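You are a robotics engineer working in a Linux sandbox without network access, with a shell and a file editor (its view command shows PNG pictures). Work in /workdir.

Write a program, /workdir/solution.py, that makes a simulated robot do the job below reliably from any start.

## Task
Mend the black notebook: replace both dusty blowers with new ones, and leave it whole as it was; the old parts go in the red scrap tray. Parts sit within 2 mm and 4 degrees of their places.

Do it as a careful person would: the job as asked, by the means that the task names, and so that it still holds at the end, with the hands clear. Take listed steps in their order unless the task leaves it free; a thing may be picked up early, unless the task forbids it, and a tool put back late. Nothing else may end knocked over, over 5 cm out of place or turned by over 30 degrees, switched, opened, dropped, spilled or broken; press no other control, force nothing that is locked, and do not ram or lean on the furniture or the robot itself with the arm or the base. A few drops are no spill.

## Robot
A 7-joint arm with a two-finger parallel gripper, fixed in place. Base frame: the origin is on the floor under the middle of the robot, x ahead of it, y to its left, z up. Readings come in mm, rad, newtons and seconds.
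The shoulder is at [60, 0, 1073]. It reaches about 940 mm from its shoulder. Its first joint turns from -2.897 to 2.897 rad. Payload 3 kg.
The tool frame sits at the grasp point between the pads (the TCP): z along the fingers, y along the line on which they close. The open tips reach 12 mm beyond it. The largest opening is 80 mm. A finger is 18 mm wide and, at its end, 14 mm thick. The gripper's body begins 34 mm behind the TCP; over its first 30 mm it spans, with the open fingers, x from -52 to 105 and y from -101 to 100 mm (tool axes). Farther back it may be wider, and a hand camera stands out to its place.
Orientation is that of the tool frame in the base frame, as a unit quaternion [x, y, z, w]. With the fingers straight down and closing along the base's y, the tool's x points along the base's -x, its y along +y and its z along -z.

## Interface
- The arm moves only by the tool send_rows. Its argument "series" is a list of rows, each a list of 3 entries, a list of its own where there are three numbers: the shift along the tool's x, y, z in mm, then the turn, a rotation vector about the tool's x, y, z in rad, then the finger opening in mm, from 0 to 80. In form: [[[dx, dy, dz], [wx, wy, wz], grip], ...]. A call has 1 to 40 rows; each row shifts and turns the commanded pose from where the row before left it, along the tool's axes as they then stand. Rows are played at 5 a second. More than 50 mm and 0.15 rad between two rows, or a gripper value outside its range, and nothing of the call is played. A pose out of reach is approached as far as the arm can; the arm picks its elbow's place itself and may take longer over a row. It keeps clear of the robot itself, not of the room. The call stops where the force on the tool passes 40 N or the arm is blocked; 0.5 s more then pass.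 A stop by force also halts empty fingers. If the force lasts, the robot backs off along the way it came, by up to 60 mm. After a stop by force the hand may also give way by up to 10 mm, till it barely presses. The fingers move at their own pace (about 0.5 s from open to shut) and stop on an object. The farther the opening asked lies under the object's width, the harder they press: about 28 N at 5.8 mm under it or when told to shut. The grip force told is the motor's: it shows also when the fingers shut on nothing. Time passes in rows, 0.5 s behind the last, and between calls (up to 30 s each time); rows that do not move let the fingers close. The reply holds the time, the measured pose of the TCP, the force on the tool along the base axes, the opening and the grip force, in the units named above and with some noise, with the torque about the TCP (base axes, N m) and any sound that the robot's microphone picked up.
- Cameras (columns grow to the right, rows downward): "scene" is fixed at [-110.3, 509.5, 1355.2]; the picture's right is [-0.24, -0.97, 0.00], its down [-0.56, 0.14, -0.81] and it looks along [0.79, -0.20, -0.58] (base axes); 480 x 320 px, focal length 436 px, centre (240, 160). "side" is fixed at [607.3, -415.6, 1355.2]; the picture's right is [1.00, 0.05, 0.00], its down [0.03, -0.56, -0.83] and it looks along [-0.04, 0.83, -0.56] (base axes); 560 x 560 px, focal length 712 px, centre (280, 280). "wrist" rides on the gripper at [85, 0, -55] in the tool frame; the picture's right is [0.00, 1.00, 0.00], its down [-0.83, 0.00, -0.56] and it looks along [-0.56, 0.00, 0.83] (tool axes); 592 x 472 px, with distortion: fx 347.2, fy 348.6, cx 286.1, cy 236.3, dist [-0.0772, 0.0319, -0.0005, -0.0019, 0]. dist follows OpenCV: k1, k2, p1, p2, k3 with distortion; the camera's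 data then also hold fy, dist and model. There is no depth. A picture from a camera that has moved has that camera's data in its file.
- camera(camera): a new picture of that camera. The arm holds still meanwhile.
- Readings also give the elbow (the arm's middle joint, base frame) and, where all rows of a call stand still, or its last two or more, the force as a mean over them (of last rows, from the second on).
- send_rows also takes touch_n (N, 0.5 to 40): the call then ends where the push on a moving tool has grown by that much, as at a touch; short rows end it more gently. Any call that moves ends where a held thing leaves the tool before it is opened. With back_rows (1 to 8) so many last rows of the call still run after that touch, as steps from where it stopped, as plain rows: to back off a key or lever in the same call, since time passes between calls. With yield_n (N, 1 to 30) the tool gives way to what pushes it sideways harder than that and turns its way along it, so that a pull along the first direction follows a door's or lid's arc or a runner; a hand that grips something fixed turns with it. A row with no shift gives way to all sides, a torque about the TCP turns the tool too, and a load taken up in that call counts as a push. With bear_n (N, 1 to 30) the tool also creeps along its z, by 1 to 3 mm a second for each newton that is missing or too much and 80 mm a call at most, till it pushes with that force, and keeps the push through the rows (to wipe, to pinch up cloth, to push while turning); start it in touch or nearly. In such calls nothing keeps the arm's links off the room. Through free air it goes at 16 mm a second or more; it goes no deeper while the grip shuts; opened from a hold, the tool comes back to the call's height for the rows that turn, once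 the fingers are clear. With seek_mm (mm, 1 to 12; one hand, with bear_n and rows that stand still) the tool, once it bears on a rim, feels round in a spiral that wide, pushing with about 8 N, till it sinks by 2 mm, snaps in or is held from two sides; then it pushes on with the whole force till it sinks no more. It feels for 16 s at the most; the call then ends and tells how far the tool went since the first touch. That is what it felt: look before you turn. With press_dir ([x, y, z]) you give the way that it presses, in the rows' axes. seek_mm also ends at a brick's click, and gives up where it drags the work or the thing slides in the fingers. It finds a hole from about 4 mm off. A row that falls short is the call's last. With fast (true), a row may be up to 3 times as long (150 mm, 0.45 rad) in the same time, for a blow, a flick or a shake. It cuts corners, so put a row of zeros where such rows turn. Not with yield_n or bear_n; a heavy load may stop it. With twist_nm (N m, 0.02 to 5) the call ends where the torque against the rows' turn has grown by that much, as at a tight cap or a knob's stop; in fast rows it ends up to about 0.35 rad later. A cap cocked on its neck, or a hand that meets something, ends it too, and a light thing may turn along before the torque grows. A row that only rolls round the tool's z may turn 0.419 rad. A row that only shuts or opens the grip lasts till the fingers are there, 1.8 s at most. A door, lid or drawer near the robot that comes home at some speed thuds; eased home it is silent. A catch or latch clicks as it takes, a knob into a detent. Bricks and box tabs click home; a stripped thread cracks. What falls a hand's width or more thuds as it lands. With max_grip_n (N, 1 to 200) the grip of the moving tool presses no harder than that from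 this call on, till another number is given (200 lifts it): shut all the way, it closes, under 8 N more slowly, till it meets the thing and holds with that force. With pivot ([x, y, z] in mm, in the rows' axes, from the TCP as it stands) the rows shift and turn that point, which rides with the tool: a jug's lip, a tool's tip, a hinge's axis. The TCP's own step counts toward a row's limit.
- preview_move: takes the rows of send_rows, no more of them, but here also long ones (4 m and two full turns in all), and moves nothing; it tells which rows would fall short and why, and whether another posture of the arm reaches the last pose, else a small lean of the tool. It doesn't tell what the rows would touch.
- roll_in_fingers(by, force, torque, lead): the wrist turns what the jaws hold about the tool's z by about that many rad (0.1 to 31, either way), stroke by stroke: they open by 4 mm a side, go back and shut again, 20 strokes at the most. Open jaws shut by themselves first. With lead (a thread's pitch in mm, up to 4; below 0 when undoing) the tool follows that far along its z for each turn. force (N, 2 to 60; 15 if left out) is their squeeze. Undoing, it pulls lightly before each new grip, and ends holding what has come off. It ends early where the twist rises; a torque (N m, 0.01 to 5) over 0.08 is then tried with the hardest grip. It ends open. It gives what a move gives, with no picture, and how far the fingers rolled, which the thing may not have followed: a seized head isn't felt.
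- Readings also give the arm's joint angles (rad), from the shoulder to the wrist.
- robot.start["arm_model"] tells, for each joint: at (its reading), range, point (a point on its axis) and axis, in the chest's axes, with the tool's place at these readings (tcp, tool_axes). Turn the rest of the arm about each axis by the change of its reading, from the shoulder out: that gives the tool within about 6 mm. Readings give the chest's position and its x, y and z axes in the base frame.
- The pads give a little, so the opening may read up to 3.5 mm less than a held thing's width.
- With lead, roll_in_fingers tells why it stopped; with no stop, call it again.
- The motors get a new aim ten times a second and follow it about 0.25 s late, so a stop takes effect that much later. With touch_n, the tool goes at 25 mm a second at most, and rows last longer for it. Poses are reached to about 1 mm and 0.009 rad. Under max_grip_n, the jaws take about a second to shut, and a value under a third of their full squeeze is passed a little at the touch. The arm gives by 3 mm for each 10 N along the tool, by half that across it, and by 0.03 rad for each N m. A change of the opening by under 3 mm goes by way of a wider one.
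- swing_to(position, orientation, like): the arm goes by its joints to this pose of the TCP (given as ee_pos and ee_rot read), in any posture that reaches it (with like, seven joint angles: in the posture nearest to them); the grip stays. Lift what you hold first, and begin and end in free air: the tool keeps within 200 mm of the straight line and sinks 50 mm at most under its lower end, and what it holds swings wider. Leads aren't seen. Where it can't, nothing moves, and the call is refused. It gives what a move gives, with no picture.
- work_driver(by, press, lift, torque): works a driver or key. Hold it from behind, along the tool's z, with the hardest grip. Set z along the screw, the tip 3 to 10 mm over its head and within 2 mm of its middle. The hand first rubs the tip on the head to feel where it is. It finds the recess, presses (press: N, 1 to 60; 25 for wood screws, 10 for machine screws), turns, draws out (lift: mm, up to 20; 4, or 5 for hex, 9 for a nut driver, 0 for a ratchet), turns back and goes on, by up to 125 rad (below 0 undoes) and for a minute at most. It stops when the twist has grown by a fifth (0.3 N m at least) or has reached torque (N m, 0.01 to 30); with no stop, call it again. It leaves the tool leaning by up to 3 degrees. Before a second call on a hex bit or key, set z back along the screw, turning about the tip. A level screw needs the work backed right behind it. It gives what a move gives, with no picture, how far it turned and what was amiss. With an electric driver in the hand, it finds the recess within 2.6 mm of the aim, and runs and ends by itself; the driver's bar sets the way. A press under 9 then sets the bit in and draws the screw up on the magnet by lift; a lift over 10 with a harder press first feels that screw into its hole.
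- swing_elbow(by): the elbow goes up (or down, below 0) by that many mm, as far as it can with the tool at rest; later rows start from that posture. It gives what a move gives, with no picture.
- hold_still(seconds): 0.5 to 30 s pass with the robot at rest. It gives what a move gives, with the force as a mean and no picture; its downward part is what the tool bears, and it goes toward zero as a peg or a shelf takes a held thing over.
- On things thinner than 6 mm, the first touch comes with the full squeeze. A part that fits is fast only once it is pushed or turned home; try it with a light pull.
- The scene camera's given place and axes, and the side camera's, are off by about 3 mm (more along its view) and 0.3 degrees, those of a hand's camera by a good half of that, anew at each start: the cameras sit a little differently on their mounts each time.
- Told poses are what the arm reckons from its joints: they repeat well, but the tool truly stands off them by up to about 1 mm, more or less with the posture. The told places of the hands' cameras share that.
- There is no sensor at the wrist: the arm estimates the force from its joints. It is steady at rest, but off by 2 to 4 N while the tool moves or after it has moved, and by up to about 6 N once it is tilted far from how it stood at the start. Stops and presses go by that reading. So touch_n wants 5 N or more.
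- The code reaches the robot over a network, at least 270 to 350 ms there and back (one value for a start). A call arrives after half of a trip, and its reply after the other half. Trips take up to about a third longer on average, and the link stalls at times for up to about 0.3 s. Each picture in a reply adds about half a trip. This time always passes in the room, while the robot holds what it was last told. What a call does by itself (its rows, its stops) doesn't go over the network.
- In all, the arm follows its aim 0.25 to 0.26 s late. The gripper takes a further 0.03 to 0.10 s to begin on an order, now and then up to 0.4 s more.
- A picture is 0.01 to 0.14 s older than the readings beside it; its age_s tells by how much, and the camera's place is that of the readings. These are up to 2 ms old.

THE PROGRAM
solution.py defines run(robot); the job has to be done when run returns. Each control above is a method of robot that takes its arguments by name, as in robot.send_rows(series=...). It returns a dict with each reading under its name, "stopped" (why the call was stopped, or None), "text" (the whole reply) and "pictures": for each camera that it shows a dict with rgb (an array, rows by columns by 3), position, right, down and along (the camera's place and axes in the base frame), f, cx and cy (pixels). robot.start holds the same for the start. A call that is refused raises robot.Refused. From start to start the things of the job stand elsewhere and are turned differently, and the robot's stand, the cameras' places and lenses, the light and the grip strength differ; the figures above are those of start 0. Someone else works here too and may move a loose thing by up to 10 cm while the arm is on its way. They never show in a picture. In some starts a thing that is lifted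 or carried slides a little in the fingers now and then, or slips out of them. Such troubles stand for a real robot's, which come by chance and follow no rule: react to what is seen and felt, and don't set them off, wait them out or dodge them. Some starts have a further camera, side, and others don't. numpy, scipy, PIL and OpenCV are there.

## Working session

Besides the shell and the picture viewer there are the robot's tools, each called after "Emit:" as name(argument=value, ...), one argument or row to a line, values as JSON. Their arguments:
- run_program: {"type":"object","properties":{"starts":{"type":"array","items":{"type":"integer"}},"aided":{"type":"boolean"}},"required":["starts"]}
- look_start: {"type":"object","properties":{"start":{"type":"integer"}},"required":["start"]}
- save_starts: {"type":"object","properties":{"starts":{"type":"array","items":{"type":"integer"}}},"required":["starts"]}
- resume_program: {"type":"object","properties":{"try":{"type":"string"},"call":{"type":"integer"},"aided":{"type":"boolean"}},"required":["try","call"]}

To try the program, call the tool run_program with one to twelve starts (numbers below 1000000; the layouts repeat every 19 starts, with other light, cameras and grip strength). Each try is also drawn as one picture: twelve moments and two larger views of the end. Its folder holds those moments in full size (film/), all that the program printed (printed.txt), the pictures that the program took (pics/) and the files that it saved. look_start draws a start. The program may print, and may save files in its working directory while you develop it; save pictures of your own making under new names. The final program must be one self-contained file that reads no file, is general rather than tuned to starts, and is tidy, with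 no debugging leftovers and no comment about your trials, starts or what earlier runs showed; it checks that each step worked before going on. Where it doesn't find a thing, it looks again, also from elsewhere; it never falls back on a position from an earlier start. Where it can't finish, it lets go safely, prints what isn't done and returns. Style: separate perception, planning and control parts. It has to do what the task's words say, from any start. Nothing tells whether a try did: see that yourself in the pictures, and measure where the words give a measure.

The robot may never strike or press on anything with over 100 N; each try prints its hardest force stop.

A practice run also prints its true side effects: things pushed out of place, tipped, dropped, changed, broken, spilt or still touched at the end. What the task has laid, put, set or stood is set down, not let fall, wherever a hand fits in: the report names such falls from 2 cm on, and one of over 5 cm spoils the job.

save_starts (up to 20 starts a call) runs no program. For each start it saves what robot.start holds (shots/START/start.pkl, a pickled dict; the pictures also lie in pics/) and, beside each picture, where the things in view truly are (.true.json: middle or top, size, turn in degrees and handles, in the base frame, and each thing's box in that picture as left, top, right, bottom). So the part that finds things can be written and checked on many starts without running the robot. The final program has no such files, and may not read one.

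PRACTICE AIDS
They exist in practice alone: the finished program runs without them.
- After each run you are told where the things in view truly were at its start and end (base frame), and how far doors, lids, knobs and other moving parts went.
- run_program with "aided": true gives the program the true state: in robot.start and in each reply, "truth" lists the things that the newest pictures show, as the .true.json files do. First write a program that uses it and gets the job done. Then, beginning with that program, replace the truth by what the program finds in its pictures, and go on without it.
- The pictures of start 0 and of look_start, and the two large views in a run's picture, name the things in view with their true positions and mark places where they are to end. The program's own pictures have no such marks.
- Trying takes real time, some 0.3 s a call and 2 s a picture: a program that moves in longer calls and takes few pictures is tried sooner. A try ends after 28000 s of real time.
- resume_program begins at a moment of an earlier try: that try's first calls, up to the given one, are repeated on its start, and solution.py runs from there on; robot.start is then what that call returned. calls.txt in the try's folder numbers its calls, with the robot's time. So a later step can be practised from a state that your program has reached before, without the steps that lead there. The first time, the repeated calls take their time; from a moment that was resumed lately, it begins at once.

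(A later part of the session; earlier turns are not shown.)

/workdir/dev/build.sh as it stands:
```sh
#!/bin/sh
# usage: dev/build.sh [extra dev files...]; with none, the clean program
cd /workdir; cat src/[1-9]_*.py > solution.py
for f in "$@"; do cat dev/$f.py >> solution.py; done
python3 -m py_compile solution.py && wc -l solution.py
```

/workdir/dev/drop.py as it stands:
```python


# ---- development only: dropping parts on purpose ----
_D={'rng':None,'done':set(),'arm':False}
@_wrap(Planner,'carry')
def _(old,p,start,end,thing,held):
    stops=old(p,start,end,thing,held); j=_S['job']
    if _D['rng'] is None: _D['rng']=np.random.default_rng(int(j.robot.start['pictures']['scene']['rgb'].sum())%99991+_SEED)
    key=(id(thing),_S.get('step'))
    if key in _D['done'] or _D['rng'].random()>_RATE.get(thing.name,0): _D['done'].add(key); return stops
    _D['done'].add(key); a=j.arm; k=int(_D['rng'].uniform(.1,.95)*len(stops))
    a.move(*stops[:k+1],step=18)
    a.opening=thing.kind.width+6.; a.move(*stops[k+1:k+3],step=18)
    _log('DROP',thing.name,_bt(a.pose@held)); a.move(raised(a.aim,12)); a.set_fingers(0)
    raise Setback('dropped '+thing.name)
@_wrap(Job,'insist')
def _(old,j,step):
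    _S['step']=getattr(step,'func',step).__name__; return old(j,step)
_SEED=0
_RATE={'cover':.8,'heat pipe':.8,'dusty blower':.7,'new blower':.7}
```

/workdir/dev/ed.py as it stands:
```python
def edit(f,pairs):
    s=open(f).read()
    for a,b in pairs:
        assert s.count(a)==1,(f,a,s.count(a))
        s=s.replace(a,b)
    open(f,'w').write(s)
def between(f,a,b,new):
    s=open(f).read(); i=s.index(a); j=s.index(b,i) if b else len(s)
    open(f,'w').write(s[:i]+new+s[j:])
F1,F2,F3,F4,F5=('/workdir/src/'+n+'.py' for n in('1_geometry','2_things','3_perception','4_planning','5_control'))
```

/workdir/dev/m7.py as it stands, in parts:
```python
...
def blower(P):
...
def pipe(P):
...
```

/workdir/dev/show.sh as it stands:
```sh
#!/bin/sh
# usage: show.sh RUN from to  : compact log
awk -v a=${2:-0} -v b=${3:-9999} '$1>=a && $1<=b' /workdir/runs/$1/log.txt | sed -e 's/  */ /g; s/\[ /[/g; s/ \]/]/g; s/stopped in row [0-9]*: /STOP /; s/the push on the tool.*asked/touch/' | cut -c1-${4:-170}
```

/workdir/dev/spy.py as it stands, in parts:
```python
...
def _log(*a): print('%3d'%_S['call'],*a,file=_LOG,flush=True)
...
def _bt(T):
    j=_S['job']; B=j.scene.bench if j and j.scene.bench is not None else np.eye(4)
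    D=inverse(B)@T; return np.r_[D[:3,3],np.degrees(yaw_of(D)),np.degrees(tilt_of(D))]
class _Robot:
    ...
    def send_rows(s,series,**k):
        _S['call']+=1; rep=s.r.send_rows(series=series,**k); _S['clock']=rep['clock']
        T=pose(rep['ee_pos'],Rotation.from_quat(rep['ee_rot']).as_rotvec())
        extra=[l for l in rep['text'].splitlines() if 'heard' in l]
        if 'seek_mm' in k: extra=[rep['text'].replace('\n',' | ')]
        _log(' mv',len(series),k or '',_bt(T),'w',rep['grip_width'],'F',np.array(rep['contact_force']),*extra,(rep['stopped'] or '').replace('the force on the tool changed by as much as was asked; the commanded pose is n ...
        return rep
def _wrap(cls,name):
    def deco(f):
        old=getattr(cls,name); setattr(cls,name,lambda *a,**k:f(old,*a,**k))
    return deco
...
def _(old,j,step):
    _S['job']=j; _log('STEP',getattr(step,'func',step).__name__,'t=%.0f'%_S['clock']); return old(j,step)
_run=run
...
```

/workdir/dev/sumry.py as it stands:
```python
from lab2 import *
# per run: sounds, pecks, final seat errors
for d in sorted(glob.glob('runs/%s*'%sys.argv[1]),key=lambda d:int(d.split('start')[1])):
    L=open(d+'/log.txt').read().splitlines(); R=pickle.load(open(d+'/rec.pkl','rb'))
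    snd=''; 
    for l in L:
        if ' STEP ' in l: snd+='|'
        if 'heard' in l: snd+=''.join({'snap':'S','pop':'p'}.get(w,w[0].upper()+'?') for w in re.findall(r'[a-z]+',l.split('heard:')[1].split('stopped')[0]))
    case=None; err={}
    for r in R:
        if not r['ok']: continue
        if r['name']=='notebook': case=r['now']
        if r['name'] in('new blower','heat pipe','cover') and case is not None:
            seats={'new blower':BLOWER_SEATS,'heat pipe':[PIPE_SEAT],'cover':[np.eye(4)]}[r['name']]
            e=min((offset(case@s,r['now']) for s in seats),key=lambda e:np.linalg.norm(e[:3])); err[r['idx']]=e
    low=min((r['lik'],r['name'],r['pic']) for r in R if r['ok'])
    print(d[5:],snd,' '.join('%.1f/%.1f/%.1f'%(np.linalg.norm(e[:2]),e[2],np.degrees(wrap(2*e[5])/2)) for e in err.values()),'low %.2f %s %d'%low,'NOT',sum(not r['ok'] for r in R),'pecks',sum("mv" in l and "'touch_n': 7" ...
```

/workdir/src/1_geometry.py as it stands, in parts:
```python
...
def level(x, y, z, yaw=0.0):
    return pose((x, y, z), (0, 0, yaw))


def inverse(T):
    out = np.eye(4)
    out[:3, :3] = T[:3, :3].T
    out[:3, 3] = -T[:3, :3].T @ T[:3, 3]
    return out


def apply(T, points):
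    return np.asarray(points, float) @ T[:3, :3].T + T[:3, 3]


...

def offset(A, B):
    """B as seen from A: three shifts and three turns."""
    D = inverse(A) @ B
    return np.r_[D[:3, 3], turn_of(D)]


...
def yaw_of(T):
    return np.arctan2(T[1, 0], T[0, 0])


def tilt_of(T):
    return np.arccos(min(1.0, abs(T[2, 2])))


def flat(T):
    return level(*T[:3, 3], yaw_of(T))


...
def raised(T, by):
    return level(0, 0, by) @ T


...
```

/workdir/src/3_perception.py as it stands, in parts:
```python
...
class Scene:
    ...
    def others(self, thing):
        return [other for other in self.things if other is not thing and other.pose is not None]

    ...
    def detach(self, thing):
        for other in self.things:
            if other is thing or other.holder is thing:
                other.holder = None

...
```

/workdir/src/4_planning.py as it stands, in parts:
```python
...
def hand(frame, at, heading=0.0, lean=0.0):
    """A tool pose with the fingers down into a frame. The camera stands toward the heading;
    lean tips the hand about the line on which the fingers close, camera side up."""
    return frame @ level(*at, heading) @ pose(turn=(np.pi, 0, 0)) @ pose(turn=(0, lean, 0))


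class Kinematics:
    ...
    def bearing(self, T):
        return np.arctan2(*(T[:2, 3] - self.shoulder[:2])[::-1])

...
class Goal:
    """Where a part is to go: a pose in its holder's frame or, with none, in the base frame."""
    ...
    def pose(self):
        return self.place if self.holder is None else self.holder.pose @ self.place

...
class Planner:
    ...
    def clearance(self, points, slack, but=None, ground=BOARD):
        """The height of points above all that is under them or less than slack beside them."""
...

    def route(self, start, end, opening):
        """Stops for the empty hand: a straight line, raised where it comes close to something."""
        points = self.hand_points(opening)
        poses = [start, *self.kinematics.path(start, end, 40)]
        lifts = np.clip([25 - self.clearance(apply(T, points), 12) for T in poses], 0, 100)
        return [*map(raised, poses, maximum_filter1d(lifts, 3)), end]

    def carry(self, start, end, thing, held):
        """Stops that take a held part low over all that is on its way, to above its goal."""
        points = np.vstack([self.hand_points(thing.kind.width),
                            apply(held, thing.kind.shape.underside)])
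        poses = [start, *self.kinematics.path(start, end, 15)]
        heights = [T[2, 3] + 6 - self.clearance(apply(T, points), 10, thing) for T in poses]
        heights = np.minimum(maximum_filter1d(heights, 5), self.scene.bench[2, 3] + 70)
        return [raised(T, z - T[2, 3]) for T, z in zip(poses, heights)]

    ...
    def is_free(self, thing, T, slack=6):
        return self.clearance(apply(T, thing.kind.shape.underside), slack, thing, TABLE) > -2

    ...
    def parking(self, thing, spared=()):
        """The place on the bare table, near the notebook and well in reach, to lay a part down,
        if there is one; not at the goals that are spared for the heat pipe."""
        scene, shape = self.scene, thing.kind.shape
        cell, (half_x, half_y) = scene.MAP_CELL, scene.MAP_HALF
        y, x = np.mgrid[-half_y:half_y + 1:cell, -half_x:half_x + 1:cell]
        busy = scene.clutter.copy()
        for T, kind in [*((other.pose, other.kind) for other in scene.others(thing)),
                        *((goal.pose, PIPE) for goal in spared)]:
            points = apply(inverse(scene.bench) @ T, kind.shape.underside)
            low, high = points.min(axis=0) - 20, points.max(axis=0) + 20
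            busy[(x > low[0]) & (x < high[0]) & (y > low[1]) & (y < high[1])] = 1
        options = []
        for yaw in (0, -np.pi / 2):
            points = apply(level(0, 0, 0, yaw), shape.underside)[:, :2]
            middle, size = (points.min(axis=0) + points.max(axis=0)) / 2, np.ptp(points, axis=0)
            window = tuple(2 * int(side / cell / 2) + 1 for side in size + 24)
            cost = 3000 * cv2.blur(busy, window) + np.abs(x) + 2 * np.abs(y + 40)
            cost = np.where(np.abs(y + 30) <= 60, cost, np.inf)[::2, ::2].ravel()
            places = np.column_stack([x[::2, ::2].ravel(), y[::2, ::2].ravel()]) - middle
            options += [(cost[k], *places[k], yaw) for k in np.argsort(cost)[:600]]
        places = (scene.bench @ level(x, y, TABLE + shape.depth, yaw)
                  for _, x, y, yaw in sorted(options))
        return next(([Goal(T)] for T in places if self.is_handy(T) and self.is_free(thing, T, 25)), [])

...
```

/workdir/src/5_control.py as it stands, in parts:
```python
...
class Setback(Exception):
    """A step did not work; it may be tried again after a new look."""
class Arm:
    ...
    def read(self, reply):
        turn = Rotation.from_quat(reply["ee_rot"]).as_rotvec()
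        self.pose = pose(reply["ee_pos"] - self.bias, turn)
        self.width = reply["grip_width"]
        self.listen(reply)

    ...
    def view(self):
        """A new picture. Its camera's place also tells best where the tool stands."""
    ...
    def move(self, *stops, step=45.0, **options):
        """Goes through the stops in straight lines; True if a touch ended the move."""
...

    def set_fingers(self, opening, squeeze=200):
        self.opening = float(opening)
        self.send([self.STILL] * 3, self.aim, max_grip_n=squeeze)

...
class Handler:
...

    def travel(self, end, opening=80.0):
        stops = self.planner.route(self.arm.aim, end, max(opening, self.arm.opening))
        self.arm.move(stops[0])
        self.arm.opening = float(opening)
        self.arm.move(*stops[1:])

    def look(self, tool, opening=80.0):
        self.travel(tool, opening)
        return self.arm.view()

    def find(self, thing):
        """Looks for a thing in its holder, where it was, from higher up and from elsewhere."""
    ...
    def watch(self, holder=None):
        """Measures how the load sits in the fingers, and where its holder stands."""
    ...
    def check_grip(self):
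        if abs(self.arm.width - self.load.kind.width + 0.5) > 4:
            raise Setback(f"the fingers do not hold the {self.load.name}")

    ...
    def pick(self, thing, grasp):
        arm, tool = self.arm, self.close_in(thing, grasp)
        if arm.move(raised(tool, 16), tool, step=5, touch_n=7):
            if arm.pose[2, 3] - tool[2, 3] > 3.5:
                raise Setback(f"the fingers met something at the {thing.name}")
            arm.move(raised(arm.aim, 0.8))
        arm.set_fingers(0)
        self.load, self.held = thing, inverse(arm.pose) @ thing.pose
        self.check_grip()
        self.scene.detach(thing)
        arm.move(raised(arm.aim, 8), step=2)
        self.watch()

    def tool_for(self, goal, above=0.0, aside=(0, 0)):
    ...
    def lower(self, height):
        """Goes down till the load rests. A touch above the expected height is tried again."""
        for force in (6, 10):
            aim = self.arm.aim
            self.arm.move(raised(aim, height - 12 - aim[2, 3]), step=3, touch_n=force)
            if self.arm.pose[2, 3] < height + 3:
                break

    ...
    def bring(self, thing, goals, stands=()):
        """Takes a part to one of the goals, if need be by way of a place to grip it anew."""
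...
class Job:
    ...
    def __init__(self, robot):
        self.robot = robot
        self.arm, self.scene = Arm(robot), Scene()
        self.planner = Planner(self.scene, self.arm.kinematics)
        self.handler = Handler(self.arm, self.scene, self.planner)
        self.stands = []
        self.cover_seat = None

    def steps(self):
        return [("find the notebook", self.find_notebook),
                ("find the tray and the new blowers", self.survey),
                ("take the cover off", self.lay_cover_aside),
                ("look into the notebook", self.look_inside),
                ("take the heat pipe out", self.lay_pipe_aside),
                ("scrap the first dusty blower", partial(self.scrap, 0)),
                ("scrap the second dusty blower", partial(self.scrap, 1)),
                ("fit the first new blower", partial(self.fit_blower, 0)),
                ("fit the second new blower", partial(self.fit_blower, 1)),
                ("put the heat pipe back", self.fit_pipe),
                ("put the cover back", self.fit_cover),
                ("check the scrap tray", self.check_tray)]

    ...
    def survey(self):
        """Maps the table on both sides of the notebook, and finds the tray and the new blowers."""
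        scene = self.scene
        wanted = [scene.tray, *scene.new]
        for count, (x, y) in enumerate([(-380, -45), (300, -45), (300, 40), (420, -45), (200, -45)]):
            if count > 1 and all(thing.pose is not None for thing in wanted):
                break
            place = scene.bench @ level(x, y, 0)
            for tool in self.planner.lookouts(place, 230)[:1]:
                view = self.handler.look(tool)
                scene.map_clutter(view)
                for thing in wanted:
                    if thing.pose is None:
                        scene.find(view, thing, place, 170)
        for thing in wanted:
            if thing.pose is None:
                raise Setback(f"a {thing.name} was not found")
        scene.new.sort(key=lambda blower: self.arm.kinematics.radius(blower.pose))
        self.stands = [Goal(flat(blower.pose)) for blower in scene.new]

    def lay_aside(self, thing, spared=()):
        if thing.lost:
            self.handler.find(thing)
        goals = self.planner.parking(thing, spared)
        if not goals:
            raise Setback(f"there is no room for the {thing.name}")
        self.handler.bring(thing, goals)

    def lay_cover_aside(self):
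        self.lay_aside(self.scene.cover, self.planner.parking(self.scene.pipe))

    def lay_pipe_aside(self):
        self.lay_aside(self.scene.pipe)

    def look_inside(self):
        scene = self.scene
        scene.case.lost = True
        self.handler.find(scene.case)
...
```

View /tmp/a.png

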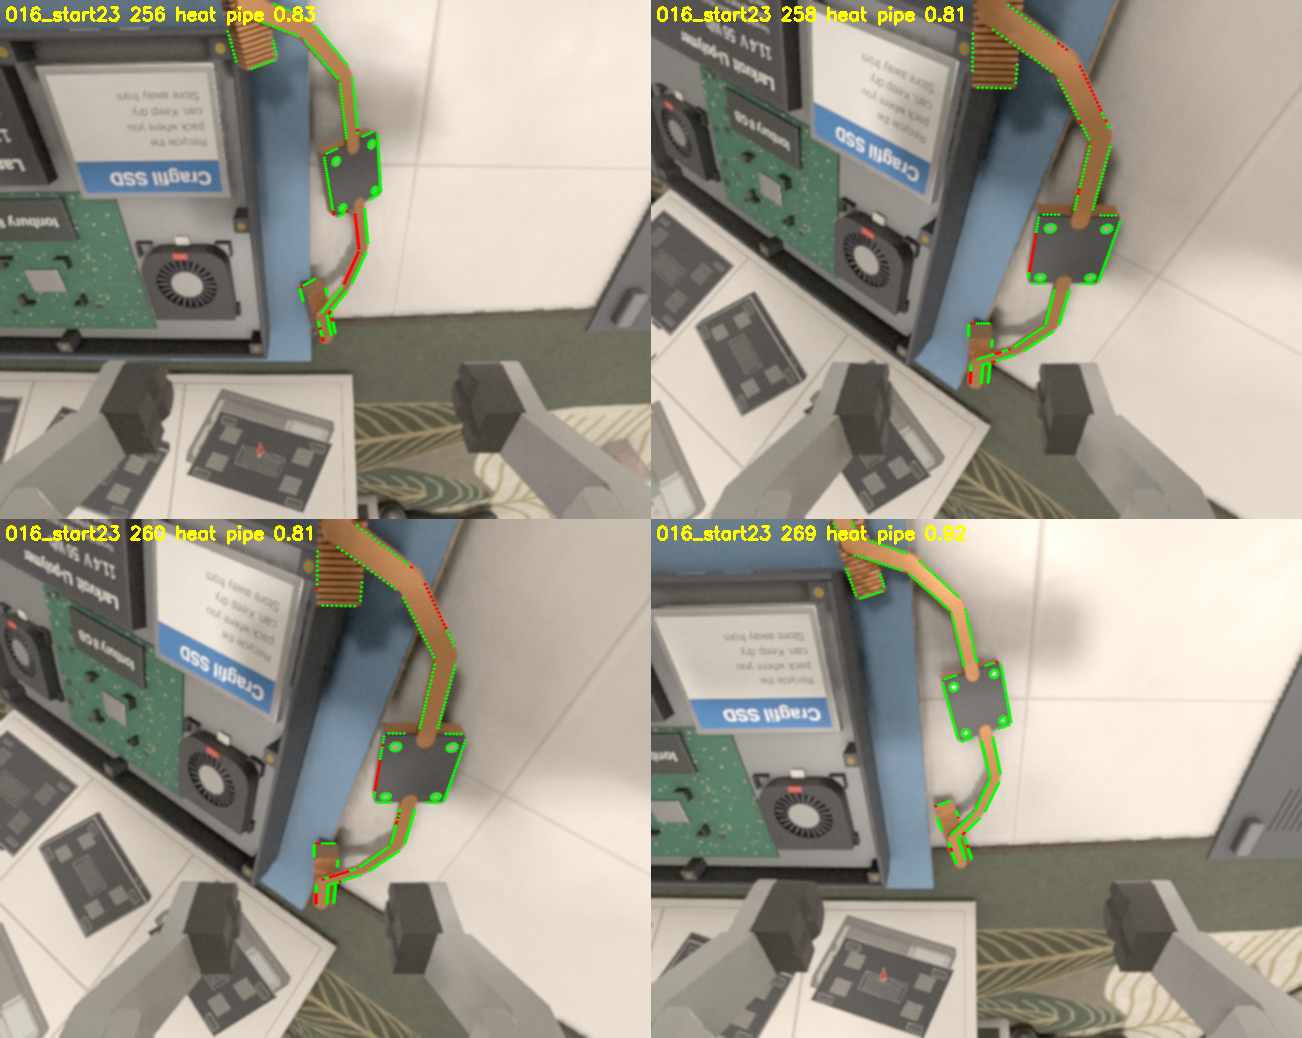

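```bash
cd /workdir && cat > dev/e20.py <<'E'
from ed import *
edit(F4,[
('''        """Stops that take a held part low over all that is on its way, to above its goal."""
''','''        """Stops that take a held part to above its goal: low, so that it cannot fall far, but
        clear of all that is on its way even if it slides down in the fingers."""
'''),
('''T[2, 3] + 6 - self.clearance(apply(T, points), 10, thing) for T in poses]
        heights = np.minimum(maximum_filter1d(heights, 5), self.scene.bench[2, 3] + 70)''',
'''T[2, 3] + 13 - self.clearance(apply(T, points), 10, thing) for T in poses]
        heights = np.minimum(maximum_filter1d(heights, 3), self.scene.bench[2, 3] + 80)'''),
('''    def route(self, start, end, opening):''','''    def retreat(self, tool):
        """An upright pose in free air, high up and near the robot."""
        way = level(*self.kinematics.shoulder[:2], self.scene.bench[2, 3], self.kinematics.bearing(tool))
        return hand(way, (400, 0, 230), yaw_of(tool) - yaw_of(way))

    def route(self, start, end, opening):'''),
('''        if there is one; not at the goals that are spared for the heat pipe."""''',
'''        if there is one; not where one of the spared things, each with a pose, is to lie."""'''),
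('''        for T, kind in [*((other.pose, other.kind) for other in scene.others(thing)),
                        *((goal.pose, PIPE) for goal in spared)]:
            points = apply(inverse(scene.bench) @ T, kind.shape.underside)''',
'''        for other, T in [*((other, other.pose) for other in scene.others(thing)), *spared]:
            points = apply(inverse(scene.bench) @ T, other.kind.shape.underside)'''),
])
edit(F5,[
('''        self.width = reply["grip_width"]
''','''        self.width, self.joints = reply["grip_width"], reply["joint angles"]
'''),
('''    def set_fingers(self, opening, squeeze=200):''','''    def is_wound(self):
        """Whether the first and the third joint have turned far against each other."""
        return abs(self.joints[2]) > 0.7

    def unwind(self):
        """Brings the elbow back over the line from the shoulder to the tool, in free air."""
        q = self.joints
        like = [q[0] + q[2], q[1] * np.cos(q[2]), 0, q[3], 0, q[5], q[6]]
        with suppress(self.robot.Refused):
            self.read(self.robot.swing_to(position=(self.aim[:3, 3] + self.bias).tolist(), like=like,
                                          orientation=quaternion_of(self.aim).tolist()))
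            self.aim = self.pose

    def set_fingers(self, opening, squeeze=200):'''),
('''    def travel(self, end, opening=80.0):
        stops = self.planner.route(self.arm.aim, end, max(opening, self.arm.opening))
        self.arm.move(stops[0])
        self.arm.opening = float(opening)
        self.arm.move(*stops[1:])

    def look(self, tool, opening=80.0):
        self.travel(tool, opening)
        return self.arm.view()
''','''    def travel(self, end, opening):
        stops = self.planner.route(self.arm.aim, end, max(opening, self.arm.opening))
        self.arm.move(stops[0])
        self.arm.opening = float(opening)
        self.arm.move(*stops[1:])

    def look(self, tool, opening=80.0):
        """A picture from a pose, to which the arm comes with its joints unwound."""
        for _ in range(2):
            if self.arm.is_wound():
                self.travel(self.planner.retreat(self.arm.aim), opening)
                self.arm.unwind()
            self.travel(tool, opening)
            if not self.arm.is_wound():
                break
        return self.arm.view()
'''),
('''        arm.set_fingers(0)
        self.load, self.held = thing, inverse(arm.pose) @ thing.pose
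        self.check_grip()
        self.scene.detach(thing)
        arm.move(raised(arm.aim, 8), step=2)
        self.watch()
''','''        aslant = tilt_of(thing.pose) > 0.2
        arm.set_fingers(0, squeeze=10 if aslant else 200)
        self.load, self.held = thing, inverse(arm.pose) @ thing.pose
        self.check_grip()
        self.scene.detach(thing)
        arm.move(raised(arm.aim, 8), step=2)
        if aslant:
            arm.set_fingers(0)
        gripped = self.held
        self.watch()
        if offset(gripped, self.held)[2] < -3.5:
            raise Setback(f"the {thing.name} slid in the fingers")
'''),
('''        self.stands = []
''','''        self.stands = []
        self.parks = {}
'''),
('''        self.stands = [Goal(flat(blower.pose)) for blower in scene.new]

    def lay_aside(self, thing, spared=()):
        if thing.lost:
            self.handler.find(thing)
        goals = self.planner.parking(thing, spared)
        if not goals:
            raise Setback(f"there is no room for the {thing.name}")
        self.handler.bring(thing, goals)

    def lay_cover_aside(self):
        self.lay_aside(self.scene.cover, self.planner.parking(self.scene.pipe))

    def lay_pipe_aside(self):
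        self.lay_aside(self.scene.pipe)
''','''        self.stands = [Goal(flat(blower.pose)) for blower in scene.new]
        for thing in (scene.pipe, scene.cover):
            self.park_for(thing)

    def park_for(self, thing):
        """The place kept for a part on the table; a new one if something else has taken it."""
        if thing not in self.parks or not self.planner.is_free(thing, self.parks[thing].pose, 15):
            spared = [(other, goal.pose) for other, goal in self.parks.items() if other is not thing]
            goals = self.planner.parking(thing, spared)
            if not goals:
                raise Setback(f"there is no room for the {thing.name}")
            self.parks[thing] = goals[0]
        return self.parks[thing]

    def lay_aside(self, thing):
        if thing.lost:
            self.handler.find(thing)
        self.handler.bring(thing, [self.park_for(thing)])
'''),
('self.lay_cover_aside),','partial(self.lay_aside, self.scene.cover)),'),
('self.lay_pipe_aside),','partial(self.lay_aside, self.scene.pipe)),'),
])
edit(F1,[('''def offset(A, B):''','''def quaternion_of(T):
    return Rotation.from_matrix(T[:3, :3]).as_quat()


def offset(A, B):''')])
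edit('/workdir/dev/spy.py',[
('''_bt(T),'w',rep['grip_width'],'F',np.array(rep['contact_force']),''','''_bt(T),'w',rep['grip_width'],'F',np.array(rep['contact_force']),'q',np.array(rep['joint angles'][:3]),'''),
('''def _wrap(cls,name):''','''    def swing_to(s,**k):
        _S['call']+=1; rep=s.r.swing_to(**k); _S['clock']=rep['clock']
        T=pose(rep['ee_pos'],Rotation.from_quat(rep['ee_rot']).as_rotvec())
        _log(' SWING',_bt(T),'q',np.array(rep['joint angles']),rep['stopped']); return rep
def _wrap(cls,name):'''),
("""_log('STEP',getattr(step,'func',step).__name__,""","""_log('STEP',getattr(step,'func',step).__name__,"""+" "),
])
edit('/workdir/dev/drop.py',[("_S['step']=getattr(step,'func',step).__name__;","_S['step']=id(step);")])
E
cd dev && python3 e20.py && cd .. && dev/build.sh spy && sed -n 1,40p dev/t6.py
```

```text
1600 solution.py
from lab2 import *
def scene_for(i):
    st=pickle.load(open('shots/%d/start.pkl'%i,'rb')); K=Kinematics(st); B=truecover(i)
    if apply(inverse(B),K.shoulder)[1]>0: B=B@level(0,0,0,np.pi)
    s=Scene(); s.set_bench(B); p=Planner(s,K)
    y,x=np.mgrid[-200:201:5,-700:701:5]; s.clutter=1.0-((x>-665)&(x<-183)&(y>-180)&(y<88))
    s.tray.pose=B@level(*((281,-49) if i==15 else (290,-75)),-3.6)
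    for b,x in zip(s.new,(240,340)): b.pose=B@level(x,60,-11.4)
    return s,p,B
def f(B,T): D=inverse(B)@T; return '(%.0f %.0f %.1f h%.0f l%.0f)'%(*D[:3,3],np.degrees(yaw_of(D)),np.degrees(tilt_of(D)))
if __name__=='__main__':
  for i in map(int,sys.argv[1:]):
    s,p,B=scene_for(i); stands=[Goal(b.pose) for b in s.new]; out=[]; t=time.time()
    def go(th,goals,stands=()):
        pl=None
        while pl is None or pl.goal not in goals:
            pl=p.next_move(th,goals,stands); out.append('%s %s>%s%s'%(th.name[:3],f(B,th.pose@pl.grasp),f(B,pl.goal.pose@pl.grasp),' LACK %.1f'%pl.lack if pl.lack>0.05 else '')); s.detach(th); th.pose=pl.goal.pose
    go(s.cover,p.parking(s.cover,p.parking(s.pipe)))
    for th,seat in zip([s.pipe,*s.old],[PIPE_SEAT,*BLOWER_SEATS]): th.pose=B@seat
    go(s.pipe,p.parking(s.pipe))
    for b in s.old: go(b,p.tray_places(b))
    for b,seat in zip(s.new,BLOWER_SEATS): go(b,[Goal(seat,s.case)],stands)
    go(s.pipe,[Goal(PIPE_SEAT,s.case)]); go(s.cover,[Goal(np.eye(4),s.case)])
    print(i,'%.1fs'%(time.time()-t),*out,sep='\n   ')
```

Emit:
run_program(
  starts=[8,22,20,27,28,33,21,40],
)

```text
start 8: the program ran to its end; ended at 383 s after 205 calls; force stops 1, the hardest at 40 N; side effects: none; picture: runs/019_start8/film.png
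truly, at the start (base frame, mm): new blower middle [505.0, -270.0, 744.0], turned -90.0 degrees; new blower middle [505.0, -370.0, 744.0], turned -90.0 degrees; bottom cover middle [445.0, -30.0, 765.0], turned -90.0 degrees; scrap top [370.0, -320.0, 738.0], turned -90.0 degrees; red scrap tray middle [370.0, -320.0, 746.0], turned -90.0 degrees; laptop battery middle [330.0, -640.0, 728.0], turned -89.0 degrees; solid state drive middle [420.0, -600.0, 727.0], turned -92.0 degrees; blue parts tray middle [375.0, -710.0, 729.0], turned -90.0 degrees; solid state drive middle [420.0, -715.0, 727.0], turned -87.0 degrees
truly, at the end (base frame, mm): new blower middle [487.0, 68.0, 750.0], turned -90.0 degrees; new blower middle [487.0, -128.0, 750.0], turned -90.0 degrees; bottom cover middle [445.0, -30.0, 765.0], turned -90.0 degrees; dusty blower middle [369.0, -278.0, 743.0], turned -90.0 degrees; dusty blower middle [368.0, -362.0, 743.0], turned -90.0 degrees; scrap top [370.0, -320.0, 738.0], turned -90.0 degrees; red scrap tray middle [370.0, -320.0, 746.0], turned -90.0 degrees; blue work board middle [435.0, -145.0, 729.0], turned -90.0 degrees; solid state drive middle [420.0, -600.0, 727.0], turned -92.0 degrees; black notebook middle [448.0, -30.0, 748.0], turned -90.0 degrees; laptop battery middle [330.0, -640.0, 728.0], turned -89.0 degrees; computer mouse middle [704.0, -309.0, 741.0], turned -94.0 degrees
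truly, parts that move: laptop lid turns from 0 (shut) to 130 (open) degrees: -0 at the start, -0 to -0 on the way, -0 at the end
setbacks []

start 22: the program ran to its end; ended at 418 s after 227 calls; force stops 0; side effects: none; picture: runs/019_start22/film.png
truly, at the start (base frame, mm): new blower middle [583.0, 202.0, 744.0], turned -45.0 degrees; new blower middle [654.0, 131.0, 744.0], turned -45.0 degrees; bottom cover middle [371.0, 329.0, 765.0], turned -45.0 degrees; scrap top [523.0, 71.0, 738.0], turned -45.0 degrees; red scrap tray middle [523.0, 71.0, 746.0], turned -45.0 degrees; solid state drive middle [757.0, -92.0, 727.0], turned -47.0 degrees; laptop battery middle [721.0, -184.0, 728.0], turned -44.0 degrees; blue work board middle [445.0, 241.0, 729.0], turned -45.0 degrees; blue parts tray middle [803.0, -201.0, 729.0], turned -45.0 degrees
truly, at the end (base frame, mm): new blower middle [331.0, 428.0, 750.0], turned -45.0 degrees; new blower middle [470.0, 289.0, 750.0], turned -45.0 degrees; bottom cover middle [371.0, 329.0, 765.0], turned -45.0 degrees; dusty blower middle [494.0, 101.0, 743.0], turned -45.0 degrees; dusty blower middle [553.0, 41.0, 743.0], turned -45.0 degrees; scrap top [523.0, 71.0, 738.0], turned -45.0 degrees; red scrap tray middle [523.0, 71.0, 746.0], turned -45.0 degrees; blue work board middle [445.0, 241.0, 729.0], turned -45.0 degrees; solid state drive middle [757.0, -92.0, 727.0], turned -47.0 degrees; black notebook middle [373.0, 331.0, 748.0], turned -45.0 degrees; laptop battery middle [721.0, -184.0, 728.0], turned -44.0 degrees; computer mouse middle [752.0, 315.0, 741.0], turned -49.0 degrees
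truly, parts that move: laptop lid turns from 0 (shut) to 130 (open) degrees: -0 at the start, -0 to -0 on the way, -0 at the end
setbacks ['135 a part slipped out of the fingers', '148 a part slipped out of the fingers']

start 20: the program ran to its end; ended at 403 s after 211 calls; force stops 0; side effects: none; picture: runs/019_start20/film.png
truly, at the start (base frame, mm): new blower middle [470.0, 655.0, 744.0], turned 0.0 degrees; new blower middle [570.0, 655.0, 744.0], turned 0.0 degrees; bottom cover middle [230.0, 595.0, 765.0], turned 0.0 degrees; scrap top [520.0, 520.0, 738.0], turned 0.0 degrees
truly, at the end (base frame, mm): new blower middle [132.0, 636.0, 750.0], turned 0.0 degrees; new blower middle [328.0, 636.0, 750.0], turned 0.0 degrees; bottom cover middle [230.0, 594.0, 765.0], turned 0.0 degrees; dusty blower middle [477.0, 519.0, 743.0], turned 0.0 degrees; dusty blower middle [562.0, 520.0, 743.0], turned 0.0 degrees; scrap top [520.0, 520.0, 738.0], turned 0.0 degrees; red scrap tray middle [520.0, 520.0, 746.0], turned 0.0 degrees; blue work board middle [345.0, 585.0, 729.0], turned 0.0 degrees; solid state drive middle [800.0, 570.0, 727.0], turned -2.0 degrees; black notebook middle [230.0, 597.0, 748.0], turned 0.0 degrees; laptop battery middle [840.0, 480.0, 728.0], turned 1.0 degrees; computer mouse middle [509.0, 854.0, 741.0], turned -4.0 degrees
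truly, parts that move: laptop lid turns from 0 (shut) to 130 (open) degrees: -0 at the start, -0 to -0 on the way, -0 at the end
setbacks []

start 27: the program ran to its end; ended at 378 s after 198 calls; force stops 0; side effects: none; picture: runs/019_start27/film.png
truly, at the start (base frame, mm): new blower middle [505.0, -270.0, 744.0], turned -90.0 degrees; new blower middle [505.0, -370.0, 744.0], turned -90.0 degrees; bottom cover middle [445.0, -30.0, 765.0], turned -90.0 degrees; scrap top [370.0, -320.0, 738.0], turned -90.0 degrees; red scrap tray middle [370.0, -320.0, 746.0], turned -90.0 degrees; blue work board middle [435.0, -145.0, 729.0], turned -90.0 degrees; black notebook middle [448.0, -30.0, 748.0], turned -90.0 degrees; computer mouse middle [704.0, -309.0, 741.0], turned -94.0 degrees
truly, at the end (base frame, mm): new blower middle [486.0, 68.0, 750.0], turned -90.0 degrees; new blower middle [486.0, -128.0, 750.0], turned -90.0 degrees; bottom cover middle [444.0, -30.0, 765.0], turned -90.0 degrees; dusty blower middle [370.0, -276.0, 743.0], turned -90.0 degrees; dusty blower middle [369.0, -362.0, 743.0], turned -90.0 degrees; scrap top [370.0, -320.0, 738.0], turned -90.0 degrees; red scrap tray middle [370.0, -320.0, 746.0], turned -90.0 degrees; blue work board middle [435.0, -145.0, 729.0], turned -90.0 degrees; solid state drive middle [420.0, -600.0, 727.0], turned -92.0 degrees; black notebook middle [447.0, -30.0, 748.0], turned -90.0 degrees; laptop battery middle [330.0, -640.0, 728.0], turned -89.0 degrees; computer mouse middle [704.0, -309.0, 741.0], turned -94.0 degrees
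truly, parts that move: laptop lid turns from 0 (shut) to 130 (open) degrees: -0 at the start, -0 to -0 on the way, -0 at the end
setbacks []

start 28: the program ran to its end; ended at 388 s after 202 calls; force stops 0; side effects: none; picture: runs/019_start28/film.png
truly, at the start (base frame, mm): new blower middle [555.0, -320.0, 744.0], turned -90.0 degrees; new blower middle [555.0, -420.0, 744.0], turned -90.0 degrees; bottom cover middle [495.0, -80.0, 765.0], turned -90.0 degrees; scrap top [420.0, -370.0, 738.0], turned -90.0 degrees; red scrap tray middle [420.0, -370.0, 746.0], turned -90.0 degrees; blue work board middle [485.0, -195.0, 729.0], turned -90.0 degrees; laptop battery middle [380.0, -690.0, 728.0], turned -89.0 degrees
truly, at the end (base frame, mm): new blower middle [536.0, 18.0, 750.0], turned -90.0 degrees; new blower middle [536.0, -178.0, 750.0], turned -90.0 degrees; bottom cover middle [494.0, -80.0, 765.0], turned -90.0 degrees; dusty blower middle [420.0, -330.0, 743.0], turned -90.0 degrees; dusty blower middle [420.0, -412.0, 743.0], turned -90.0 degrees; scrap top [420.0, -370.0, 738.0], turned -90.0 degrees; red scrap tray middle [420.0, -370.0, 746.0], turned -90.0 degrees; blue work board middle [485.0, -195.0, 729.0], turned -90.0 degrees; solid state drive middle [470.0, -650.0, 727.0], turned -92.0 degrees; black notebook middle [497.0, -80.0, 748.0], turned -90.0 degrees; laptop battery middle [380.0, -690.0, 728.0], turned -89.0 degrees; computer mouse middle [754.0, -359.0, 741.0], turned -94.0 degrees
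truly, parts that move: laptop lid turns from 0 (shut) to 130 (open) degrees: -0 at the start, -0 to -0 on the way, -0 at the end
setbacks []

start 33: the program ran to its end; ended at 418 s after 221 calls; force stops 0; side effects: none; picture: runs/019_start33/film.png
truly, at the start (base frame, mm): new blower middle [689.0, 95.0, 744.0], turned -45.0 degrees; new blower middle [760.0, 25.0, 744.0], turned -45.0 degrees; bottom cover middle [477.0, 223.0, 765.0], turned -45.0 degrees; scrap top [629.0, -35.0, 738.0], turned -45.0 degrees; red scrap tray middle [629.0, -35.0, 746.0], turned -45.0 degrees; blue work board middle [552.0, 134.0, 729.0], turned -45.0 degrees; black notebook middle [479.0, 225.0, 748.0], turned -45.0 degrees
truly, at the end (base frame, mm): new blower middle [438.0, 321.0, 750.0], turned -45.0 degrees; new blower middle [576.0, 183.0, 750.0], turned -45.0 degrees; bottom cover middle [477.0, 222.0, 765.0], turned -45.0 degrees; dusty blower middle [599.0, -5.0, 743.0], turned -45.0 degrees; dusty blower middle [659.0, -65.0, 743.0], turned -45.0 degrees; scrap top [629.0, -35.0, 738.0], turned -45.0 degrees; red scrap tray middle [629.0, -35.0, 746.0], turned -45.0 degrees; blue work board middle [552.0, 134.0, 729.0], turned -45.0 degrees; solid state drive middle [863.0, -198.0, 727.0], turned -47.0 degrees; black notebook middle [479.0, 225.0, 748.0], turned -45.0 degrees; laptop battery middle [827.0, -290.0, 728.0], turned -44.0 degrees; computer mouse middle [858.0, 209.0, 741.0], turned -49.0 degrees
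truly, parts that move: laptop lid turns from 0 (shut) to 130 (open) degrees: -0 at the start, -0 to -0 on the way, -0 at the end
setbacks ['72 a part slipped out of the fingers', '145 a part slipped out of the fingers']

start 21: the program ran to its end; ended at 379 s after 198 calls; force stops 0; side effects: none; picture: runs/019_start21/film.png
truly, at the start (base frame, mm): new blower middle [555.0, -320.0, 744.0], turned -90.0 degrees; new blower middle [555.0, -420.0, 744.0], turned -90.0 degrees; bottom cover middle [495.0, -80.0, 765.0], turned -90.0 degrees; scrap top [420.0, -370.0, 738.0], turned -90.0 degrees; blue work board middle [485.0, -195.0, 729.0], turned -90.0 degrees; black notebook middle [498.0, -80.0, 748.0], turned -90.0 degrees; red scrap tray middle [420.0, -370.0, 746.0], turned -90.0 degrees
truly, at the end (base frame, mm): new blower middle [537.0, 18.0, 750.0], turned -90.0 degrees; new blower middle [536.0, -178.0, 750.0], turned -90.0 degrees; bottom cover middle [494.0, -80.0, 765.0], turned -90.0 degrees; dusty blower middle [421.0, -327.0, 743.0], turned -90.0 degrees; dusty blower middle [418.0, -412.0, 743.0], turned -89.0 degrees; scrap top [420.0, -370.0, 738.0], turned -90.0 degrees; red scrap tray middle [420.0, -370.0, 746.0], turned -90.0 degrees; blue work board middle [485.0, -195.0, 729.0], turned -90.0 degrees; solid state drive middle [470.0, -650.0, 727.0], turned -92.0 degrees; black notebook middle [497.0, -80.0, 748.0], turned -90.0 degrees; laptop battery middle [380.0, -690.0, 728.0], turned -89.0 degrees; computer mouse middle [754.0, -359.0, 741.0], turned -94.0 degrees
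truly, parts that move: laptop lid turns from 0 (shut) to 130 (open) degrees: -0 at the start, -0 to -0 on the way, -0 at the end
setbacks []

start 40: the program ran to its end; ended at 369 s after 195 calls; force stops 0; side effects: none; picture: runs/019_start40/film.png
truly, at the start (base frame, mm): new blower middle [555.0, -320.0, 744.0], turned -90.0 degrees; new blower middle [555.0, -420.0, 744.0], turned -90.0 degrees; bottom cover middle [495.0, -80.0, 765.0], turned -90.0 degrees; scrap top [420.0, -370.0, 738.0], turned -90.0 degrees; red scrap tray middle [420.0, -370.0, 746.0], turned -90.0 degrees; blue work board middle [485.0, -195.0, 729.0], turned -90.0 degrees; black notebook middle [498.0, -80.0, 748.0], turned -90.0 degrees
truly, at the end (base frame, mm): new blower middle [536.0, 18.0, 750.0], turned -90.0 degrees; new blower middle [536.0, -178.0, 750.0], turned -90.0 degrees; bottom cover middle [494.0, -80.0, 765.0], turned -90.0 degrees; dusty blower middle [418.0, -329.0, 743.0], turned -88.0 degrees; dusty blower middle [420.0, -411.0, 743.0], turned -90.0 degrees; scrap top [420.0, -370.0, 738.0], turned -90.0 degrees; red scrap tray middle [420.0, -370.0, 746.0], turned -90.0 degrees; blue work board middle [485.0, -195.0, 729.0], turned -90.0 degrees; solid state drive middle [470.0, -650.0, 727.0], turned -92.0 degrees; black notebook middle [497.0, -80.0, 748.0], turned -90.0 degrees; laptop battery middle [380.0, -690.0, 728.0], turned -89.0 degrees; computer mouse middle [754.0, -359.0, 741.0], turned -94.0 degrees
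setbacks []
```

```bash
cd /workdir && python3 dev/sumry.py 019; grep -n "passed its" runs/019_*/log.txt | cut -c1-220; n=$(grep "passed its" runs/019_start8/log.txt | head -1 | awk '{print $1}'); dev/show.sh 019_start8 $((n-8)) $((n+10)) 210; grep SWING runs/019_*/log.txt | cut -c1-170; for d in runs/019_*; do grep -o "q \[[^]]*\]" $d/log.txt | tr -d 'q[]' | awk -v d=$d '{a=$3<0?-$3:$3; if(a>m)m=a} END{print d,m}'; done
```

```text
019_start8 |||p||p|p|p|S|S|S|S| 0.4/0.9/0.3 0.4/-0.8/0.2 0.2/-0.4/0.3 0.2/-0.6/-0.0 low 0.70 cover 189 NOT 3 pecks 12
019_start20 |||p||p|p|p|S|S|S|S| 0.4/-0.4/0.1 0.5/-0.6/0.2 0.1/-0.6/-0.0 0.3/-0.2/0.1 low 0.72 heat pipe 170 NOT 3 pecks 13
019_start21 |||p||p|p|p|S|S|S|S| 0.5/0.3/-0.0 0.5/-0.8/0.2 0.7/-0.9/0.1 0.5/-0.3/-0.2 low 0.75 notebook 163 NOT 3 pecks 13
019_start22 |||p||p|p|p|S|S|S|S| 0.2/0.8/0.2 0.1/-0.6/0.1 0.2/-0.4/0.3 0.1/-0.4/0.0 low 0.74 heat pipe 181 NOT 3 pecks 14
019_start27 |||p||p|p|p|S|S|S|S| 0.3/0.1/0.0 0.3/-0.5/0.6 0.1/0.0/0.1 0.5/-0.3/-0.0 low 0.66 cover 38 NOT 3 pecks 13
019_start28 |||p||p|p|p|S|S|S|S| 0.2/0.1/0.2 0.3/-0.8/0.0 0.1/-0.5/0.5 0.4/-0.4/0.1 low 0.70 cover 186 NOT 3 pecks 13
019_start33 |||p||p|p|p|S|S|S|S| 0.4/0.2/0.0 0.4/-0.8/0.3 0.3/-0.8/0.4 0.2/-0.1/-0.0 low 0.72 cover 203 NOT 3 pecks 14
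019_start40 |||p||p|p|p|S|S|S|S| 0.3/0.2/0.1 0.6/-0.7/0.2 0.3/-0.6/0.6 0.7/-0.3/-0.1 low 0.73 cover 40 NOT 3 pecks 12
runs/019_start8/log.txt:16: 20  mv 12 {'touch_n': 6} [-0.5 -0.7 11.7  0.1  0.3] w 51.0 F [-1.5  1.8  0.7] q [-0.2  0.3  0.1] stopped in row 11: the force on the tool passed its limit at 40 N (the readings are from a
 12 mv 13 [-40.1 -0.4 100.6 179.8 0.2] w 80.0 F [0. 2.2 -0.5] q [-0.3 -0. 0.3] 
 14 mv 25 [39.4 -0.2 99.8 -0.1 0.3] w 80.0 F [-0.7 4. 1.] q [-0.3 -0. 0.1] 
 15 CALIB misfit 0.38 [-1.9 -0.3 -0.3 1.4 -2.3 -0.7]
 16 mv 2 [0.3 -1.3 117.3 0.1 0.3] w 51.0 F [1.1 0. 1.7] q [-0.2 -0.1 0.1] 
 17 SEE cover 0.82 [0.2 0.1 -0. -0. 0.1] d [0.2 0.1 -0. 0.8 -1.2 -0.] 
 18 mv 9 {'touch_n': 12} [0.3 -0.7 36.1 0.1 0.3] w 51.0 F [0.1 1.6 0.7] q [-0.2 0.2 0.1] 
 19 SEE cover 0.84 [-0.3 -0. 0.4 -0. 0.1] d [-0.5 -0.1 0.4 0.6 1. -0.4] 
 20 mv 12 {'touch_n': 6} [-0.5 -0.7 11.7 0.1 0.3] w 51.0 F [-1.5 1.8 0.7] q [-0.2 0.3 0.1] STOP the force on the tool passed its limit at 40 N (the readings are from a
 21 SEE cover 0.73 [-0.1 -0.3 0.3 0. 0.1] d [0.2 -0.3 -0.1 -0.1 1.5 0.5] 
 22 mv 3 [-0.2 -1. 32.1 0.1 0.3] w 51.0 F [0.4 3. 1.] q [-0.3 0.2 0.1] 
 22 MOUNT dz 0.36 [-1.9 -0.5 0. 1.4 -2.3 -0.7] bias [-0.6 0. -0.2]
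 22 STEP survey t=42
 23 mv 1 [-0.4 -0.9 37.5 0.1 0.3] w 51.0 F [0.9 0.9 1.2] q [-0.3 0.2 0.1] 
 24 mv 13 [-379.8 -100.4 230.6 -90.2 0.4] w 80.0 F [1. 1.6 1.3] q [0.1 -0.2 0.8] 
 25 mv 2 [-338.5 -133.5 230.1 -89.8 0.3] w 80.0 F [1.9 2.6 -1.3] q [0.2 -0.4 0.7] 
 26 SWING [-339.1 -133.1 230. -89.9 0.] q [0.7 -0.3 0.2 2.7 0.1 0.8 0.8] None
 27 mv 2 [-380.2 -97.9 230.1 -89.9 0.2] w 80.0 F [-0.1 1.8 1.4] q [0.6 -0.2 0.2] 
 28 NOTFOUND scrap tray 3.2s
 28 NOTFOUND new blower 3.3s
 28 NOTFOUND new blower 3.2s
 29 mv 17 [299.8 -99.5 230.2 -89.8 0.2] w 80.0 F [-1.1 2.7 0.9] q [0.1 -0.4 -0.9] 
 30 mv 1 [271.9 -124.3 229.6 -89.9 0.3] w 80.0 F [-0.3 1.5 3.4] q [-0. -0.5 -0.8] 
runs/019_start20/log.txt: 16  SWING [ -60.9 -211.5  229.8    0.1    0.4] q [ 1.1 -0.3  0.2  2.7  0.1  0.8 -1.9] None
runs/019_start21/log.txt: 23  SWING [-345.1 -137.   229.6  -89.9    0.4] q [ 0.5 -0.3  0.2  2.7  0.1  0.8  0.6] None
runs/019_start21/log.txt: 28  SWING [ 220.6 -170.3  230.6  -89.8    0.2] q [-0.7 -0.3 -0.2  2.6 -0.1  0.8 -0.8] None
runs/019_start22/log.txt: 24  SWING [-284.4 -185.1  229.7  -90.     0.3] q [ 1.5 -0.3  0.1  2.7  0.   0.8  0.8] None
runs/019_start22/log.txt: 29  SWING [ 264.  -143.2  229.3  -90.     0.1] q [ 0.3 -0.3 -0.2  2.7 -0.1  0.8 -0.6] None
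runs/019_start27/log.txt: 26  SWING [ 272.2 -124.   229.8  -90.1    0.2] q [-0.6 -0.3 -0.3  2.6 -0.1  0.8 -0.8] None
runs/019_start27/log.txt: 68  SWING [-239.8  -47.   229.4  -90.2    0. ] q [ 0.7 -0.3 -0.1  2.7 -0.   0.8  0.6] None
runs/019_start28/log.txt:  6  SWING [ -4.2 -40.6 229.8 -89.9   0.4] q [-0.3 -0.3  0.2  2.7  0.1  0.8 -0.3] None
runs/019_start28/log.txt: 27  SWING [-347.4 -136.   229.5  -89.9    0.3] q [ 0.5 -0.3  0.2  2.6  0.1  0.8  0.7] None
runs/019_start28/log.txt: 32  SWING [ 218.6 -168.9  229.8  -90.     0.4] q [-0.7 -0.3 -0.2  2.7 -0.1  0.8 -0.8] None
runs/019_start33/log.txt: 77  SWING [  4.7 -78.8 230.  -89.8   0.3] q [ 0.6 -0.3 -0.2  2.6 -0.1  0.8 -0.3] None
runs/019_start33/log.txt:218  SWING [-21.8 -69.9 230.1  -0.    0.3] q [ 0.4 -0.3  0.1  2.7  0.1  0.8 -1.9] None
runs/019_start40/log.txt: 23  SWING [-346.2 -136.   229.8  -90.     0.3] q [ 0.5 -0.3  0.3  2.6  0.1  0.8  0.6] None
runs/019_start40/log.txt: 28  SWING [ 219.8 -169.1  229.5  -90.     0.3] q [-0.6 -0.3 -0.2  2.7 -0.1  0.8 -0.8] None
runs/019_start8/log.txt:  5  SWING [  1.5  10.3 230.1 -90.2   0.2] q [-0.3 -0.3  0.2  2.7  0.1  0.8 -0.1] None
runs/019_start8/log.txt: 26  SWING [-339.1 -133.1  230.   -89.9    0. ] q [ 0.7 -0.3  0.2  2.7  0.1  0.8  0.8] None
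runs/019_start8/log.txt: 31  SWING [ 271.7 -123.8  229.3  -89.8    0.2] q [-0.6 -0.3 -0.2  2.7 -0.1  0.8 -0.8] None
runs/019_start8/log.txt: 73  SWING [-240.2  -46.4  229.8  -90.4    0.2] q [ 0.7 -0.3 -0.1  2.7 -0.1  0.8  0.6] None
runs/019_start20 0.8
runs/019_start21 0.9
runs/019_start22 0.9
runs/019_start27 0.9
runs/019_start28 0.8
runs/019_start33 0.8
runs/019_start40 1.1
runs/019_start8 0.9
```

```bash
cd /workdir && cat > solution.py <<'E'
import numpy as np
def run(robot):
    s=robot.start; z0=s['ee_pos'][2] if 'ee_pos' in s else None
    print(z0)
    for k,step in enumerate([2.9,3,5,5,5,3,3,2,2,5,5,5]):
        n=int(34/step)+1
        r=robot.send_rows(series=[[[0,0,step],[0,0,0],51]]*n,touch_n=6)
        print(step,r['ee_pos'],r['contact_force'],r['stopped'][:200] if r['stopped'] else None)
        robot.send_rows(series=[[[0,0,-(24+0.37*k)/2],[0,0,0],51]]*2)
E
```

```text
(no output)
```

Emit:
resume_program(
  try="019_start8",
  call=19,
)

```text
start 8: the program ran to its end; ended at 85 s after 24 calls; force stops 1, the hardest at 40 N; side effects: none; picture: runs/020_start8/film.png
truly, at the start (base frame, mm): new blower middle [505.0, -270.0, 744.0], turned -90.0 degrees; new blower middle [505.0, -370.0, 744.0], turned -90.0 degrees; bottom cover middle [445.0, -30.0, 765.0], turned -90.0 degrees; scrap top [370.0, -320.0, 738.0], turned -90.0 degrees; red scrap tray middle [370.0, -320.0, 746.0], turned -90.0 degrees; laptop battery middle [330.0, -640.0, 728.0], turned -89.0 degrees; solid state drive middle [420.0, -600.0, 727.0], turned -92.0 degrees; blue parts tray middle [375.0, -710.0, 729.0], turned -90.0 degrees; solid state drive middle [420.0, -715.0, 727.0], turned -87.0 degrees
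truly, at the end (base frame, mm): new blower middle [505.0, -270.0, 744.0], turned -90.0 degrees; new blower middle [505.0, -370.0, 744.0], turned -90.0 degrees; bottom cover middle [445.0, -30.0, 765.0], turned -90.0 degrees; black notebook middle [448.0, -30.0, 748.0], turned -90.0 degrees; blue work board middle [435.0, -145.0, 729.0], turned -90.0 degrees; notebook leaflet middle [721.0, -37.0, 857.0], turned -90.0 degrees; red scrap tray middle [370.0, -320.0, 746.0], turned -90.0 degrees; computer mouse middle [704.0, -309.0, 741.0], turned -94.0 degrees
798.3
2.9 [445.0, -29.1, 773.7] [-3.1, 3.3, 3.3] stopped in row 10: the force on the tool changed by as much as was asked; the commanded pose now lies on the row's line, as far along as the tool got
3 [445.2, -29.8, 773.8] [-0.5, 1.0, 2.3] stopped in row 10: the force on the tool changed by as much as was asked; the commanded pose now lies on the row's line, as far along as the tool got
5 [444.8, -29.9, 773.7] [-0.4, 2.4, 0.2] stopped in row 7: the force on the tool changed by as much as was asked; the commanded pose now lies on the row's line, as far along as the tool got
5 [445.1, -29.8, 773.8] [-0.7, 2.2, 2.4] stopped in row 7: the force on the tool changed by as much as was asked; the commanded pose now lies on the row's line, as far along as the tool got
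5 [445.5, -29.7, 773.7] [-1.3, 2.1, 3.3] stopped in row 7: the force on the tool changed by as much as was asked; the commanded pose now lies on the row's line, as far along as the tool got
3 [445.1, -29.8, 773.8] [-1.1, 1.6, -0.7] stopped in row 11: the force on the tool changed by as much as was asked; the commanded pose now lies on the row's line, as far along as the tool got
3 [444.7, -29.8, 773.9] [0.5, 2.3, 0.9] stopped in row 10: the force on the tool changed by as much as was asked; the commanded pose now lies on the row's line, as far along as the tool got
2 [444.7, -29.8, 773.7] [-1.9, 1.4, 1.9] stopped in row 15: the force on the tool changed by as much as was asked; the commanded pose now lies on the row's line, as far along as the tool got
2 [444.8, -29.9, 774.1] [-1.1, 1.9, -0.3] stopped in row 15: the force on the tool changed by as much as was asked; the commanded pose now lies on the row's line, as far along as the tool got
5 [444.3, -29.9, 774.0] [-1.2, 2.8, 0.0] stopped in row 7: the force on the tool passed its limit at 40 N (the readings are from after the stop); the commanded pose is now the measured one
5 [444.6, -29.9, 773.9] [-0.6, 2.3, -0.9] stopped in row 7: the force on the tool changed by as much as was asked; the commanded pose now lies on the row's line, as far along as the tool got
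5 [444.7, -29.9, 773.9] [-0.4, 3.6, 1.5] stopped in row 7: the force on the tool changed by as much as was asked; the commanded pose now lies on the row's line, as far along as the tool got
```

```bash
cd /workdir && cat > dev/e21.py <<'E'
from ed import *
edit(F5,[
("aim[2, 3]), step=3, touch_n=force)","aim[2, 3]), step=1.5, touch_n=force)"),
("tool, step=5, touch_n=7):","tool, step=2.5, touch_n=7):"),
])
E
cd dev && python3 e21.py && cd .. && dev/build.sh spy drop
```

```text
1620 solution.py
```

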